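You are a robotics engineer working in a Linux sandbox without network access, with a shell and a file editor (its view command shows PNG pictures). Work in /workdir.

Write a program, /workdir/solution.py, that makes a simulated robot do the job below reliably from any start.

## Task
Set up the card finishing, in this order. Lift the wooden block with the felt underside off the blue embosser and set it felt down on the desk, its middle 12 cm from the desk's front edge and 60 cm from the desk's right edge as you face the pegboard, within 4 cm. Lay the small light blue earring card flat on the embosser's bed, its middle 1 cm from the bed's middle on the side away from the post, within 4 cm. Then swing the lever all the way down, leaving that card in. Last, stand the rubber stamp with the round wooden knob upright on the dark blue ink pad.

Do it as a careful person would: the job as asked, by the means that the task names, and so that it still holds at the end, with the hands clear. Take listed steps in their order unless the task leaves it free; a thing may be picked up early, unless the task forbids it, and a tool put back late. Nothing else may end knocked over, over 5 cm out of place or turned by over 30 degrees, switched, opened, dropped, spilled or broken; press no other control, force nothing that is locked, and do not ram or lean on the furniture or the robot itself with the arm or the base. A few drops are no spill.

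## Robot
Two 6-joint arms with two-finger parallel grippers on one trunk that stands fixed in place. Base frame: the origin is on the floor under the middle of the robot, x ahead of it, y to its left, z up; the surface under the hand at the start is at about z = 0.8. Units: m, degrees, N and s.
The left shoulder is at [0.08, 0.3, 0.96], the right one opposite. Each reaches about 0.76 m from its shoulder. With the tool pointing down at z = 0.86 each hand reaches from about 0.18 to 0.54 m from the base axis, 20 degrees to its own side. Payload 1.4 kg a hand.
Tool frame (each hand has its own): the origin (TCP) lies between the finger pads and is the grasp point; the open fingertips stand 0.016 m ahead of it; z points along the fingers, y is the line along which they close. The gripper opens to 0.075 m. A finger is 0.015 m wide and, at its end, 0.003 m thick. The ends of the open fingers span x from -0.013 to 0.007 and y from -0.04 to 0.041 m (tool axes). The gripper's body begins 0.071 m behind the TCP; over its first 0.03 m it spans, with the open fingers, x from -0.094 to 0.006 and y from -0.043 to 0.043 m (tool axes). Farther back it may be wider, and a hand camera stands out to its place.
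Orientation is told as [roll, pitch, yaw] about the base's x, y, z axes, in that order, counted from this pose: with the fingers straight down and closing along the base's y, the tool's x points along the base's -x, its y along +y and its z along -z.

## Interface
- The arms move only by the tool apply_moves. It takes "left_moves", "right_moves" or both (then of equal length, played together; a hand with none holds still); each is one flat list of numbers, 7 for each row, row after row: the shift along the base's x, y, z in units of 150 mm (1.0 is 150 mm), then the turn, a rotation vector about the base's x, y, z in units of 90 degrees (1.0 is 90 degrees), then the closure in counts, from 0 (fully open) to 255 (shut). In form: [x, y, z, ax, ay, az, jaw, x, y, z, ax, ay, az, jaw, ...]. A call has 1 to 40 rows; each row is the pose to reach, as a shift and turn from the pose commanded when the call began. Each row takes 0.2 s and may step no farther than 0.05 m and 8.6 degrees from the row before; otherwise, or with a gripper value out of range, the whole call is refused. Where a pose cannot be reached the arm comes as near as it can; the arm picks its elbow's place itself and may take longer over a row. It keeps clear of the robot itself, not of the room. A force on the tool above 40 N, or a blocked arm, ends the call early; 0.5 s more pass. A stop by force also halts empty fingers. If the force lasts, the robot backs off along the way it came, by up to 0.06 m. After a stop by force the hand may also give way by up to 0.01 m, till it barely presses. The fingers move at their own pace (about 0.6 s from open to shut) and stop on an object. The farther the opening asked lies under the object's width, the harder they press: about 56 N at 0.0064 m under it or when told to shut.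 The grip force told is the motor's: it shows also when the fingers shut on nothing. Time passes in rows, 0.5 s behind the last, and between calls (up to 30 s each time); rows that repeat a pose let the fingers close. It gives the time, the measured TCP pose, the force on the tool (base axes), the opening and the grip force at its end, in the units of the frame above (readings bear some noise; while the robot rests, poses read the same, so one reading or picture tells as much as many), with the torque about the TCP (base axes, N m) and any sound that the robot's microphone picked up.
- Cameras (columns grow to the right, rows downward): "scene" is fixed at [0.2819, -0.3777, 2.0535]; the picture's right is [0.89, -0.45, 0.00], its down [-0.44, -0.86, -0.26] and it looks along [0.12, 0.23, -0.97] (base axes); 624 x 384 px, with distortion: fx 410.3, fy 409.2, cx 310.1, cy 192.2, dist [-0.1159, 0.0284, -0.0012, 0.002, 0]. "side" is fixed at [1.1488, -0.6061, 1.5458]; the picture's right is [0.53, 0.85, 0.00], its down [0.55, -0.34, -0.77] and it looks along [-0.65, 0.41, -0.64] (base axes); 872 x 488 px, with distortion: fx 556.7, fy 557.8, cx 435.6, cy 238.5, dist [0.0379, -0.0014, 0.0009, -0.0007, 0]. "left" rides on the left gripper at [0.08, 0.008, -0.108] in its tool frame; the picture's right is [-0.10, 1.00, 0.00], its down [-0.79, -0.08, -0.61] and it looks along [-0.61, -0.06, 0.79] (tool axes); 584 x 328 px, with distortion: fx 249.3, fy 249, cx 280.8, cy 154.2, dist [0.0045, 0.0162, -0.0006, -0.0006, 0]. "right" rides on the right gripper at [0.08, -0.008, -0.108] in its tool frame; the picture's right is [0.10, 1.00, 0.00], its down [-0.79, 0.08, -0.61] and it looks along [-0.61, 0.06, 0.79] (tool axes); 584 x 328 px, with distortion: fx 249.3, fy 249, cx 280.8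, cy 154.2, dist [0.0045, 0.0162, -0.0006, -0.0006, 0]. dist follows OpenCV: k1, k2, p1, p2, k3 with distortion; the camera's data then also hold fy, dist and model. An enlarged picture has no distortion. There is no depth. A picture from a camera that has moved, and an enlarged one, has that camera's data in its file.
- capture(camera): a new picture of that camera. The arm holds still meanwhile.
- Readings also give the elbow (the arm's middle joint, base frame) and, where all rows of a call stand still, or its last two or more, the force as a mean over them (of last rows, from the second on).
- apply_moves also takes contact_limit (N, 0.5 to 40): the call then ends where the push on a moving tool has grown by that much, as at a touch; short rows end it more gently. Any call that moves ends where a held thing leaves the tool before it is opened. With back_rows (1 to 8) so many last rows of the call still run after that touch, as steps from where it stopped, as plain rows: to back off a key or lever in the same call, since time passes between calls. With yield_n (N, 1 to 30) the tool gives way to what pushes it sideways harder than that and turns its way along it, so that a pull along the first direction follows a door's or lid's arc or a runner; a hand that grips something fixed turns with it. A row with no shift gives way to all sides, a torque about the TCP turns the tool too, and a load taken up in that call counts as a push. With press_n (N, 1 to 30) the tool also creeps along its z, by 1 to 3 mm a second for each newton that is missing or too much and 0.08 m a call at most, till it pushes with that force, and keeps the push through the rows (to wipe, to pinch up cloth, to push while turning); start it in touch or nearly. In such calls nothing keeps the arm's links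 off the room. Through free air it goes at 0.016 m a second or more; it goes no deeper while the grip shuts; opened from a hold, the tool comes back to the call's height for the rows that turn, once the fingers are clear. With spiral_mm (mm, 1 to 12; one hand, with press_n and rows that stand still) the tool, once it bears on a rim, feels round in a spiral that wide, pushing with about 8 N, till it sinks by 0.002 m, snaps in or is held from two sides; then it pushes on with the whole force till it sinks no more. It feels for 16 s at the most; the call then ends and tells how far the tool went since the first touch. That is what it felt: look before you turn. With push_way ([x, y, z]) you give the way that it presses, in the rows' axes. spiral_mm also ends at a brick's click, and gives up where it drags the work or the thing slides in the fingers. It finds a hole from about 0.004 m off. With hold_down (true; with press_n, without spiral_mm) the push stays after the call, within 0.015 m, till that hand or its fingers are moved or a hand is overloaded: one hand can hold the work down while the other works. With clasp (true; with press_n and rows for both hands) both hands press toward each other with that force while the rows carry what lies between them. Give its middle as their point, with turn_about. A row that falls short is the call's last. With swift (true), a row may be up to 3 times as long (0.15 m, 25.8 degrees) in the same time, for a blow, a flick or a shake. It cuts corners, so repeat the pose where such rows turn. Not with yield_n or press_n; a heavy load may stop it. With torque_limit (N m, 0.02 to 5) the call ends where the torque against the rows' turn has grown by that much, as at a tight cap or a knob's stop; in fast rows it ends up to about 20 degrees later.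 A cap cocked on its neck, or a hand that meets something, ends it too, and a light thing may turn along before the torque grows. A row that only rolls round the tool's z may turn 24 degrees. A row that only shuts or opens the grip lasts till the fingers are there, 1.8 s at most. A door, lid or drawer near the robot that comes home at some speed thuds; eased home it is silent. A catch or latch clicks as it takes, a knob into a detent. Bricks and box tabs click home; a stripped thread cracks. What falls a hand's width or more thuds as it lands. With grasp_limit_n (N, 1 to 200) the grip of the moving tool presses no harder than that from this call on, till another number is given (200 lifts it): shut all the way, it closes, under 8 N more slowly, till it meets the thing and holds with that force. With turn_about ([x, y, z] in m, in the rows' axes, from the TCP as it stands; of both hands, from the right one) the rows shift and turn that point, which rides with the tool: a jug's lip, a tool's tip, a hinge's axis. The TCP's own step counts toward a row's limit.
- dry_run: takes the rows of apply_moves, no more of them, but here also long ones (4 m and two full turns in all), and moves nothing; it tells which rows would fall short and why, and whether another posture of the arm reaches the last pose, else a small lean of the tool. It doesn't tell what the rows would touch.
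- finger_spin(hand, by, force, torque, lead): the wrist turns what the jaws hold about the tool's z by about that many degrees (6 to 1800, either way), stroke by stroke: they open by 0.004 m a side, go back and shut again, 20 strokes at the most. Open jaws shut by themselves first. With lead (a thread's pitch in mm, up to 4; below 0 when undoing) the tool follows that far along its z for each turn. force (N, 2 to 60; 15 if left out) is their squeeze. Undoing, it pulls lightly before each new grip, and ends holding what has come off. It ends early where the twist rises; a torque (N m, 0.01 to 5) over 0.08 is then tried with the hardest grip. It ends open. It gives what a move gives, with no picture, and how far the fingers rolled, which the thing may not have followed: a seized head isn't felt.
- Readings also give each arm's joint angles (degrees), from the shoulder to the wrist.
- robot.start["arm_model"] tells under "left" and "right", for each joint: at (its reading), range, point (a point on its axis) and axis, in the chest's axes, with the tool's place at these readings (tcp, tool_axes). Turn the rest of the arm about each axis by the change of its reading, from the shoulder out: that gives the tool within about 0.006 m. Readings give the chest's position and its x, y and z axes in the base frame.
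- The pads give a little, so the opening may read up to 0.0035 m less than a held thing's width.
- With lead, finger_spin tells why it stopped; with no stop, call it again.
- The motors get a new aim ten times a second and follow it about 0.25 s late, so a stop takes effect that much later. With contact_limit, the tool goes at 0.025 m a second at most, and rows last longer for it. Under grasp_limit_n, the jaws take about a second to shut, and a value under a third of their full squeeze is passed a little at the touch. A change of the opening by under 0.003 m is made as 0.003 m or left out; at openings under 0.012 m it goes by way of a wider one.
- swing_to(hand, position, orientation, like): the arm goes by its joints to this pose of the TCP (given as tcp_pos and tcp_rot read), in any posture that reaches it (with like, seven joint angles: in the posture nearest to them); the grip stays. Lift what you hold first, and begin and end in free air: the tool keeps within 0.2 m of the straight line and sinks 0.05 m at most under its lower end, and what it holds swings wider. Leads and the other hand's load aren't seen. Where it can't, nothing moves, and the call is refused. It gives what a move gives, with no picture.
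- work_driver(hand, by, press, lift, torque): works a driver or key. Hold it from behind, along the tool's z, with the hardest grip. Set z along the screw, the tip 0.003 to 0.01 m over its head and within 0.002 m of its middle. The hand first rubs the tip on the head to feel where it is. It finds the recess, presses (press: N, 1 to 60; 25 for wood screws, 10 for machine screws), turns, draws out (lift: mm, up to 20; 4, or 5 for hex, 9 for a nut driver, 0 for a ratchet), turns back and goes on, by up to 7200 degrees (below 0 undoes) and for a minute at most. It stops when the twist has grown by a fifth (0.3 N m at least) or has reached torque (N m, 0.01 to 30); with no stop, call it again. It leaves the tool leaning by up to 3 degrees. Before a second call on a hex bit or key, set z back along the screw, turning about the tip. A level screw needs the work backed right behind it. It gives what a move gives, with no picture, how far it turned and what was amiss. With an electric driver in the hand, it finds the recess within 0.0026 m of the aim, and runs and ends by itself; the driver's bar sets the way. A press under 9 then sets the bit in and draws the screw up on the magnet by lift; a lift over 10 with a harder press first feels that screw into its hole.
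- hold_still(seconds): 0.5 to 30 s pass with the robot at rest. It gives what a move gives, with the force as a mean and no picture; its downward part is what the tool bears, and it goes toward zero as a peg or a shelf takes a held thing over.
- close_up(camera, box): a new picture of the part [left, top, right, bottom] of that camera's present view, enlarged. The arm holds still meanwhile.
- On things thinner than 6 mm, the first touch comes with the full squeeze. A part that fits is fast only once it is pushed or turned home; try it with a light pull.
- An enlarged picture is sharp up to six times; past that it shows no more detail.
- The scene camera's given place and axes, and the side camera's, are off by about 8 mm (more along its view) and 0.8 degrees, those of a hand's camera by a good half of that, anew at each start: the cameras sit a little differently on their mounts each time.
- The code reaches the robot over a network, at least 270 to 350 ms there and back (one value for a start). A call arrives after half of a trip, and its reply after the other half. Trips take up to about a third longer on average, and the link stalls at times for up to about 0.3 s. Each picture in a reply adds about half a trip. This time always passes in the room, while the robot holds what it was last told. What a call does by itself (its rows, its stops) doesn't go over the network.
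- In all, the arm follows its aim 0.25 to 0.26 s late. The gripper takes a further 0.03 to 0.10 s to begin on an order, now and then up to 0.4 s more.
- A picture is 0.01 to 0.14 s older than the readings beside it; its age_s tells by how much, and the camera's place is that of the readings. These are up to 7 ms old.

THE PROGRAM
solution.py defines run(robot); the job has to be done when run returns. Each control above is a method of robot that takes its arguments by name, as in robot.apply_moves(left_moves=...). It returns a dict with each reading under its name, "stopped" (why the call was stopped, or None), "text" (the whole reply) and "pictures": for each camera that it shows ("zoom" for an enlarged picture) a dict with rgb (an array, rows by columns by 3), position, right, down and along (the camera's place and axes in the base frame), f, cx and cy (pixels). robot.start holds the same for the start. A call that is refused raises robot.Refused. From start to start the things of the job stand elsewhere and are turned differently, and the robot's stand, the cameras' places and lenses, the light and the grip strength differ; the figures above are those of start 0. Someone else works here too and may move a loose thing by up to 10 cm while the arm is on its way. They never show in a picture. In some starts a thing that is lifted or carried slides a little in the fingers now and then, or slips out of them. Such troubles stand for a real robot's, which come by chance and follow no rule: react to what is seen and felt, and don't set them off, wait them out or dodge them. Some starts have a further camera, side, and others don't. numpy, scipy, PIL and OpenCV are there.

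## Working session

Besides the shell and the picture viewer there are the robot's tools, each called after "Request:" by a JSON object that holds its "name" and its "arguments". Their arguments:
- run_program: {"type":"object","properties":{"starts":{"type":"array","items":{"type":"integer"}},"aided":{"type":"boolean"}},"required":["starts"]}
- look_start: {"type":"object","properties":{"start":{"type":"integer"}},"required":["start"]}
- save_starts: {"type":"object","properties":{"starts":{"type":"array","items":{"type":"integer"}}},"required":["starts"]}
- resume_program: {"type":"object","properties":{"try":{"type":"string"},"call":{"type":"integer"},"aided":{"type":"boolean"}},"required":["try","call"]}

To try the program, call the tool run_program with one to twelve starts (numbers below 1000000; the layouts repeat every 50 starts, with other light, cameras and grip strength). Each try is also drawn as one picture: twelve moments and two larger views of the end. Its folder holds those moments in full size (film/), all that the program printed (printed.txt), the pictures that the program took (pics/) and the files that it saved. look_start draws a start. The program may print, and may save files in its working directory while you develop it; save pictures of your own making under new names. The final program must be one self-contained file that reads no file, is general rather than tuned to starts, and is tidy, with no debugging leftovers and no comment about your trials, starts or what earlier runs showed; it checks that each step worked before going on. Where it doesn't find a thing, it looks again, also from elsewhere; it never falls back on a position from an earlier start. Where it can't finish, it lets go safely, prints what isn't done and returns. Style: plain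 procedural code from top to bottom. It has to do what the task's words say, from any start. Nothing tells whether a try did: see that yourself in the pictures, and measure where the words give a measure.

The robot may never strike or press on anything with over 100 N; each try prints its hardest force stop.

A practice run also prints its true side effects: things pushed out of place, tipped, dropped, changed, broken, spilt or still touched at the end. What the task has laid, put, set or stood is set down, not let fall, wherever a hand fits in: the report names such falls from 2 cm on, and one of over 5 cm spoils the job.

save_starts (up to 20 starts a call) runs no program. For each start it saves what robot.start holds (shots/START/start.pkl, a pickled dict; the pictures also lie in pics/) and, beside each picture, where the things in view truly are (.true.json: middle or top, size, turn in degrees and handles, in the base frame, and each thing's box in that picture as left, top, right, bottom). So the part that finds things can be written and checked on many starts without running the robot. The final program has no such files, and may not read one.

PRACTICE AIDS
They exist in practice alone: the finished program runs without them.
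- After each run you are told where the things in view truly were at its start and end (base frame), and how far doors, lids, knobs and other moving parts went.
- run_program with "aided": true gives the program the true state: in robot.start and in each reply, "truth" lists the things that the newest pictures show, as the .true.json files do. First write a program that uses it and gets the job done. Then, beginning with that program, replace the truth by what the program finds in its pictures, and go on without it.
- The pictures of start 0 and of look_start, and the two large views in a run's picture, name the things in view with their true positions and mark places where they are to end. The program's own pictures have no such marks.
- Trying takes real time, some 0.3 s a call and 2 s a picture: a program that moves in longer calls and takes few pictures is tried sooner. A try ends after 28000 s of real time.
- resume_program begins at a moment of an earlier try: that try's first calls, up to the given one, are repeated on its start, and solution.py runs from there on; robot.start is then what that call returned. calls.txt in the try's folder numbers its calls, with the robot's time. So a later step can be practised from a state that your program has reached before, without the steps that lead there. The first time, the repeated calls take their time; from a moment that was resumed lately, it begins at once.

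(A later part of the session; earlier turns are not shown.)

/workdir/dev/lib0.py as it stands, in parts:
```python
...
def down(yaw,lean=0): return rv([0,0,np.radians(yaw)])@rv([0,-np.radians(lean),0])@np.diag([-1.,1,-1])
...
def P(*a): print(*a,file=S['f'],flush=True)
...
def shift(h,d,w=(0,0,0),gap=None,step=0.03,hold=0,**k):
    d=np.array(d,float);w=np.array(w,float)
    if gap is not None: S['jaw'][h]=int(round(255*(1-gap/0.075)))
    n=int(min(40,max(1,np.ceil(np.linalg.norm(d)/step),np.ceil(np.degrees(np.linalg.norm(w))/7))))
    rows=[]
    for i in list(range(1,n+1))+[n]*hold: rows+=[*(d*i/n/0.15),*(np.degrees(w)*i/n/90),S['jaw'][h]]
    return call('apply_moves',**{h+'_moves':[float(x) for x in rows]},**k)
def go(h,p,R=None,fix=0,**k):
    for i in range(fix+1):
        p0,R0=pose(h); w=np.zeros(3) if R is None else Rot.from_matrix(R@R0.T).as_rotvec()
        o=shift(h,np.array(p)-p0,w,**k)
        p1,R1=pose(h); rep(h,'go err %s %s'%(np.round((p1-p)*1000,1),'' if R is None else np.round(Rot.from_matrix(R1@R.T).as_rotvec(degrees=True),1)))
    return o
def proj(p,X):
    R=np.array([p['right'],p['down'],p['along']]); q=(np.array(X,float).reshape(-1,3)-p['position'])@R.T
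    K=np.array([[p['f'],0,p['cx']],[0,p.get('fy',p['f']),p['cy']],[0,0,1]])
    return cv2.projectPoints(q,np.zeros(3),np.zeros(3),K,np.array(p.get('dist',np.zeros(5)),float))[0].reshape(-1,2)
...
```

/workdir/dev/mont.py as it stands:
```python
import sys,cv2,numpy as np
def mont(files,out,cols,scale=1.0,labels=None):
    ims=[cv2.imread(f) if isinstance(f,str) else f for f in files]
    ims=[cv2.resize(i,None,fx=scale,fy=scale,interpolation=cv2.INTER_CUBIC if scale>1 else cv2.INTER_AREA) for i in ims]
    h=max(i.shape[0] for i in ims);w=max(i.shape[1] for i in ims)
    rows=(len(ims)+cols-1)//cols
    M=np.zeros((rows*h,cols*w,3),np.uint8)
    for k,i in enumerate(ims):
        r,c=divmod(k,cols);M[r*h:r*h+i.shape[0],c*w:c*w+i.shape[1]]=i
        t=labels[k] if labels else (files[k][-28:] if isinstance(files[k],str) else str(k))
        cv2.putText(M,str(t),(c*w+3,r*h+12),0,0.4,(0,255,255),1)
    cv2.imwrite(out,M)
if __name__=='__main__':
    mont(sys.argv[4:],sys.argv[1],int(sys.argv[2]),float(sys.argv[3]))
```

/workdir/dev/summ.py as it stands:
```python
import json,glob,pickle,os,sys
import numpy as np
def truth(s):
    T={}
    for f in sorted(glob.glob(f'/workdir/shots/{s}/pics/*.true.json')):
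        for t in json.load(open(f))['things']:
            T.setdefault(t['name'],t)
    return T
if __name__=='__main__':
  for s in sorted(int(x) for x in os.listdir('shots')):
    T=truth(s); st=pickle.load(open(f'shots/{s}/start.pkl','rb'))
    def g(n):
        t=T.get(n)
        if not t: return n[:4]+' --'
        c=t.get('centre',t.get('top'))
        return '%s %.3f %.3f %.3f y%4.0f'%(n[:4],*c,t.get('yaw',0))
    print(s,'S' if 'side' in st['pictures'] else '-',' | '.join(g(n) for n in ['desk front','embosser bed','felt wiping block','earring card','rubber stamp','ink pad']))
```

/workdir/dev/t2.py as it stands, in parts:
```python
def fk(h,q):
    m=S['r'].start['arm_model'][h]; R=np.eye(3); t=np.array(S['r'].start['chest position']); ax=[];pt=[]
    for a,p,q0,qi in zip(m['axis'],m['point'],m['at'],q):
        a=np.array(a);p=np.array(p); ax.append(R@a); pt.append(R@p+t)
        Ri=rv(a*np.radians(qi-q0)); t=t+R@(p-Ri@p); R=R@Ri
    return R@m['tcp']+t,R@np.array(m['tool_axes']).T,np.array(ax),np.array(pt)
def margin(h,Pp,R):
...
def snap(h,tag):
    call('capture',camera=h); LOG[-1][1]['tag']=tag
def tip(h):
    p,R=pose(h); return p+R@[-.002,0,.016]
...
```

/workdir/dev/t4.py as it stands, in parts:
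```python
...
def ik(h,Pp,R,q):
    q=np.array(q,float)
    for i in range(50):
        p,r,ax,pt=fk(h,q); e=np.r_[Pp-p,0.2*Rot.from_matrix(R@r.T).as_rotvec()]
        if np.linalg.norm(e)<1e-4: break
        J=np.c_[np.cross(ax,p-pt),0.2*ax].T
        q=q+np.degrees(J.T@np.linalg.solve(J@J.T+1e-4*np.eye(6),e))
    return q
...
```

```bash
cd /workdir; cat > dev/t5.py <<'E'
def main(robot):
    h='right'; pv=np.array(S['T']['embosser lever']['pivot']); TIP=np.array([0,0,.016])
    hd=pv+[-.056,0,.100]; n=np.array([.77,0,.64])
    yaw=np.degrees(np.arctan2(hd[1]+.3,hd[0]-.03-.06))
    l0=next(l for l in range(14,70) if margin(h,hd+.02*n-down(yaw,l)@TIP,down(yaw,l))>15); R=down(yaw,l0)
    go(h,hd+[-.05,-.02,.04]-R@TIP,R,gap=0,hold=3); go(h,hd+.025*n+.01*Z-R@TIP,R,hold=2); snap(h,'lever'); go(h,hd-R@TIP,R,step=.006,hold=2); snap(h,'lever')
    p0,R0=fk(h,S['o']['right_joint angles'])[:2]; aim=(p0,R0); F=4; t0=last=p0+R0@TIP
    for i in range(30):
        q=S['o']['right_joint angles']; p,r=fk(h,q)[:2]; t=p+r@TIP
        if np.linalg.norm(t-last)<.005: F+=2
        if F>36: break
        v=hd-pv+t-t0; a=np.arctan2(v[2],-v[0]); l=l0-(61-np.degrees(a))*.4; R=down(yaw,l)
        last=t; q=ik(h,t-R@TIP,R,q); p,r,ax,pt=fk(h,q)
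        f=F*np.array([-np.sin(a*.6),0,-np.cos(a*.6)])
        dq=np.degrees(np.cross(ax,t-pt)@f/K); new=fk(h,q+dq)[:2]
        shift(h,new[0]-aim[0],Rot.from_matrix(new[1]@aim[1].T).as_rotvec(),step=.008); aim=new
        o=S['o'];T=S['T']['embosser lever']; P(F,round(l),round(61-np.degrees(a)),np.round((tip(h)-t0)*1000),o['right_contact_force'],T['now'],T['pivot'][:2],'lag %.3f'%np.linalg.norm(new[0]-o['right_tcp_pos']),np.round(q+dq-o['right_joint angles']).astype(int)[[1,3,4,5]],(o['stopped'] or '')[10:60])
        if o['stopped']: break
        if i%5==0: snap(h,'lever push')
E
cat dev/lib0.py dev/t2.py dev/t4.py dev/t5.py > solution.py
```

```text
(no output)
```

Request:
{"name": "resume_program", "arguments": {"try": "007_start2", "call": 36, "aided": true}}

```text
start 2: the program ran to its end; ended at 117 s after 41 calls; force stops 0; side effects: embosser was pushed out of place; embosser is still touched; embosser lever is still touched; picture: runs/010_start2/film.png
truly, at the start (base frame, m): felt wiping block middle [0.495, 0.005, 0.829], turned -90.0 degrees; desk front top [0.43, 0.0, 0.8], turned -90.0 degrees; earring card middle [0.526, -0.074, 0.8], turned -78.0 degrees; embosser bed top [0.51, 0.05, 0.812], turned -90.0 degrees; embosser lever middle [0.534, 0.05, 0.88], turned to -0.0 degrees (shut 0.0, open 45.0); rubber stamp middle [0.54, 0.294, 0.839], turned 84.0 degrees; ink pad middle [0.372, 0.134, 0.807], turned -87.0 degrees; red jar lid middle [0.615, 0.29, 0.867], turned -90.0 degrees; red bead jar middle [0.615, 0.29, 0.835], turned -90.0 degrees; blue jar lid middle [0.615, 0.365, 0.867], turned -90.0 degrees; blue bead jar middle [0.615, 0.365, 0.835], turned -90.0 degrees; white jar lid middle [0.615, 0.44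, 0.867], turned -90.0 degrees; white bead jar middle [0.615, 0.44, 0.835], turned -90.0 degrees; index card middle [0.615, -0.47, 0.801], turned -90.0 degrees; card embosser middle [0.515, 0.05, 0.821], turned -90.0 degrees; bangle middle [0.62, 0.53, 0.803], turned -90.0 degrees
truly, at the end (base frame, m): felt wiping block middle [0.41, -0.204, 0.817], turned -91.0 degrees; desk front top [0.43, 0.0, 0.8], turned -90.0 degrees; earring card middle [0.526, -0.074, 0.8], turned -78.0 degrees; embosser bed top [0.418, -0.012, 0.812], turned -59.0 degrees; embosser lever middle [0.438, 0.0, 0.88], turned to -0.0 degrees (shut 0.0, open 45.0); rubber stamp middle [0.54, 0.294, 0.839], turned 84.0 degrees; ink pad middle [0.372, 0.134, 0.807], turned -87.0 degrees; card embosser middle [0.422, -0.01, 0.821], turned -59.0 degrees; red bead jar middle [0.615, 0.29, 0.835], turned -90.0 degrees; red jar lid middle [0.615, 0.29, 0.867], turned -90.0 degrees; blue bead jar middle [0.615, 0.365, 0.835], turned -90.0 degrees; pliers middle [0.758, -0.172, 0.808], turned -82.0 degrees; blue jar lid middle [0.615, 0.365, 0.867], turned -90.0 degrees; left top drawer middle [0.491, 0.596, 0.672], slid to 0.0 (shut 0.0, open 0.36); resin pendant middle [0.73, 0.29, 0.803], turned 0.0 degrees; bangle middle [0.62, 0.615, 0.803], turned -90.0 degrees
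truly, parts that move: embosser lever turns from 0 (shut) to 45 (open) degrees: -0 at the start, -0 to 13.4 on the way, -0 at the end; wide shallow drawer slides from 0 (shut) to 360 (open) mm: 0 at the start, 0 to 0 on the way, 0 at the end; left top drawer slides from 0 (shut) to 360 (open) mm: 0 at the start, 0 to 0 on the way, 0 at the end; spray bottle trigger turns from 0 (shut) to 20 (open) degrees: -0 at the start, -0 to -0 on the way, -0 at the end
```

```bash
cd /workdir; d=$(ls -d runs/* | tail -1); tail -n +4 $d/log.txt | sed 's/, /,/g; s/  */ /g' | cut -c1-190
```

```text
6 33 0 [-37. -4. -45.] [-1.8,-2.1,-0.7] -0.0 [0.513,0.057] lag 0.013 [ 0 -3 0 0] 
6 21 31 [-39. -0. -54.] [-0.6,-3.1,5.0] -0.0 [0.513,0.057] lag 0.031 [0 3 3 0] 
6 19 36 [-33. 5. -46.] [-2.5,-3.6,6.2] -0.0 [0.513,0.057] lag 0.055 [ 2 4 6 -1] 
6 21 30 [-39. 1. -62.] [-3.0,-6.4,1.9] -0.0 [0.513,0.057] lag 0.033 [-1 4 3 -1] 
6 17 40 [-45. -3. -73.] [-0.2,-1.9,4.6] -0.0 [0.513,0.057] lag 0.034 [-1 6 2 -1] 
6 15 46 [-26. 15. -50.] [-2.2,-3.1,6.7] 2.0 [0.512,0.057] lag 0.081 [ 3 4 11 0] 
6 21 31 [-54. -2. -92.] [10.7,6.9,3.0] -0.0 [0.492,0.043] lag 0.025 [-2 3 4 0] 
6 10 57 [ -59. -3. -100.] [-0.8,-2.1,5.9] -0.0 [0.489,0.041] lag 0.045 [1 4 5 0] 
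6 9 61 [ -70. -6. -121.] [0.8,1.0,4.5] -0.0 [0.489,0.041] lag 0.024 [-1 5 2 0] 
6 5 71 [ -69. -0. -130.] [-1.7,-0.6,5.4] -0.0 [0.486,0.039] lag 0.028 [ 8 -13 11 1] 
6 3 74 [ -82. -12. -157.] [4.1,4.7,2.9] -0.0 [0.486,0.039] lag 0.020 [ 4 -7 8 1] 
6 0 83 [ -66. 3. -136.] [-1.1,-0.5,11.6] 1.1 [0.486,0.039] lag 0.054 [ 10 -10 10 1] 
6 2 78 [ -70. 0. -133.] [-4.2,-2.6,8.1] 4.2 [0.482,0.035] lag 0.053 [3 1 7 0] 
6 3 76 [ -79. -9. -123.] [-0.7,1.9,11.1] 13.4 [0.468,0.018] lag 0.069 [ 49 -90 55 0] 
6 5 71 [ -90. -21. -140.] [-0.5,-0.7,4.8] -0.0 [0.466,0.018] lag 0.012 [ 21 -40 22 0] 
6 3 76 [ -97. -29. -163.] [-1.6,-0.7,1.6] -0.0 [0.466,0.018] lag 0.007 [ 4 -10 4 0] 
6 0 83 [ -83. -17. -150.] [-2.7,-1.2,10.0] -0.0 [0.466,0.018] lag 0.036 [ 5 -3 3 1] 
6 1 80 [ -79. -14. -146.] [2.7,3.8,7.9] -0.0 [0.466,0.018] lag 0.036 [ 4 -2 4 0] 
6 1 80 [ -74. -10. -139.] [-1.8,-0.7,7.6] -0.0 [0.466,0.018] lag 0.044 [3 1 4 0] 
6 2 78 [ -89. -23. -158.] [0.0,1.9,4.5] -0.0 [0.466,0.018] lag 0.013 [ 9 -17 10 0] 
6 0 83 [ -75. -11. -141.] [-5.5,-3.5,9.9] -0.0 [0.466,0.018] lag 0.049 [3 2 3 0] 
6 2 78 [ -85. -20. -152.] [-2.9,-1.1,6.3] -0.0 [0.466,0.018] lag 0.020 [ 3 -2 3 0] 
6 1 81 [ -69. -6. -137.] [1.3,3.3,10.3] -0.0 [0.466,0.018] lag 0.054 [4 2 5 0] 
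6 2 77 [ -92. -27. -162.] [-2.4,-1.9,3.9] -0.0 [0.466,0.018] lag 0.008 [ 1 -1 2 0] 
6 0 84 [ -80. -16. -149.] [0.4,1.0,10.7] -0.0 [0.466,0.018] lag 0.039 [1 5 0 1] 
6 1 81 [ -80. -16. -149.] [-1.4,0.1,7.3] -0.0 [0.466,0.018] lag 0.034 [3 1 3 1] 
8 1 81 [ -82. -18. -150.] [-2.8,-1.3,9.5] -0.0 [0.466,0.018] lag 0.036 [3 2 1 1] 
10 1 81 [ -65. -4. -136.] [1.9,5.3,14.2] 1.8 [0.466,0.017] lag 0.067 [4 3 5 1] 
10 2 77 [ -82. -19. -148.] [-2.2,0.6,9.2] -0.0 [0.466,0.017] lag 0.039 [ 9 -11 8 1] 
10 1 80 [ -80. -17. -149.] [-0.1,2.4,11.0] -0.0 [0.466,0.017] lag 0.042 [2 5 0 1] 
```

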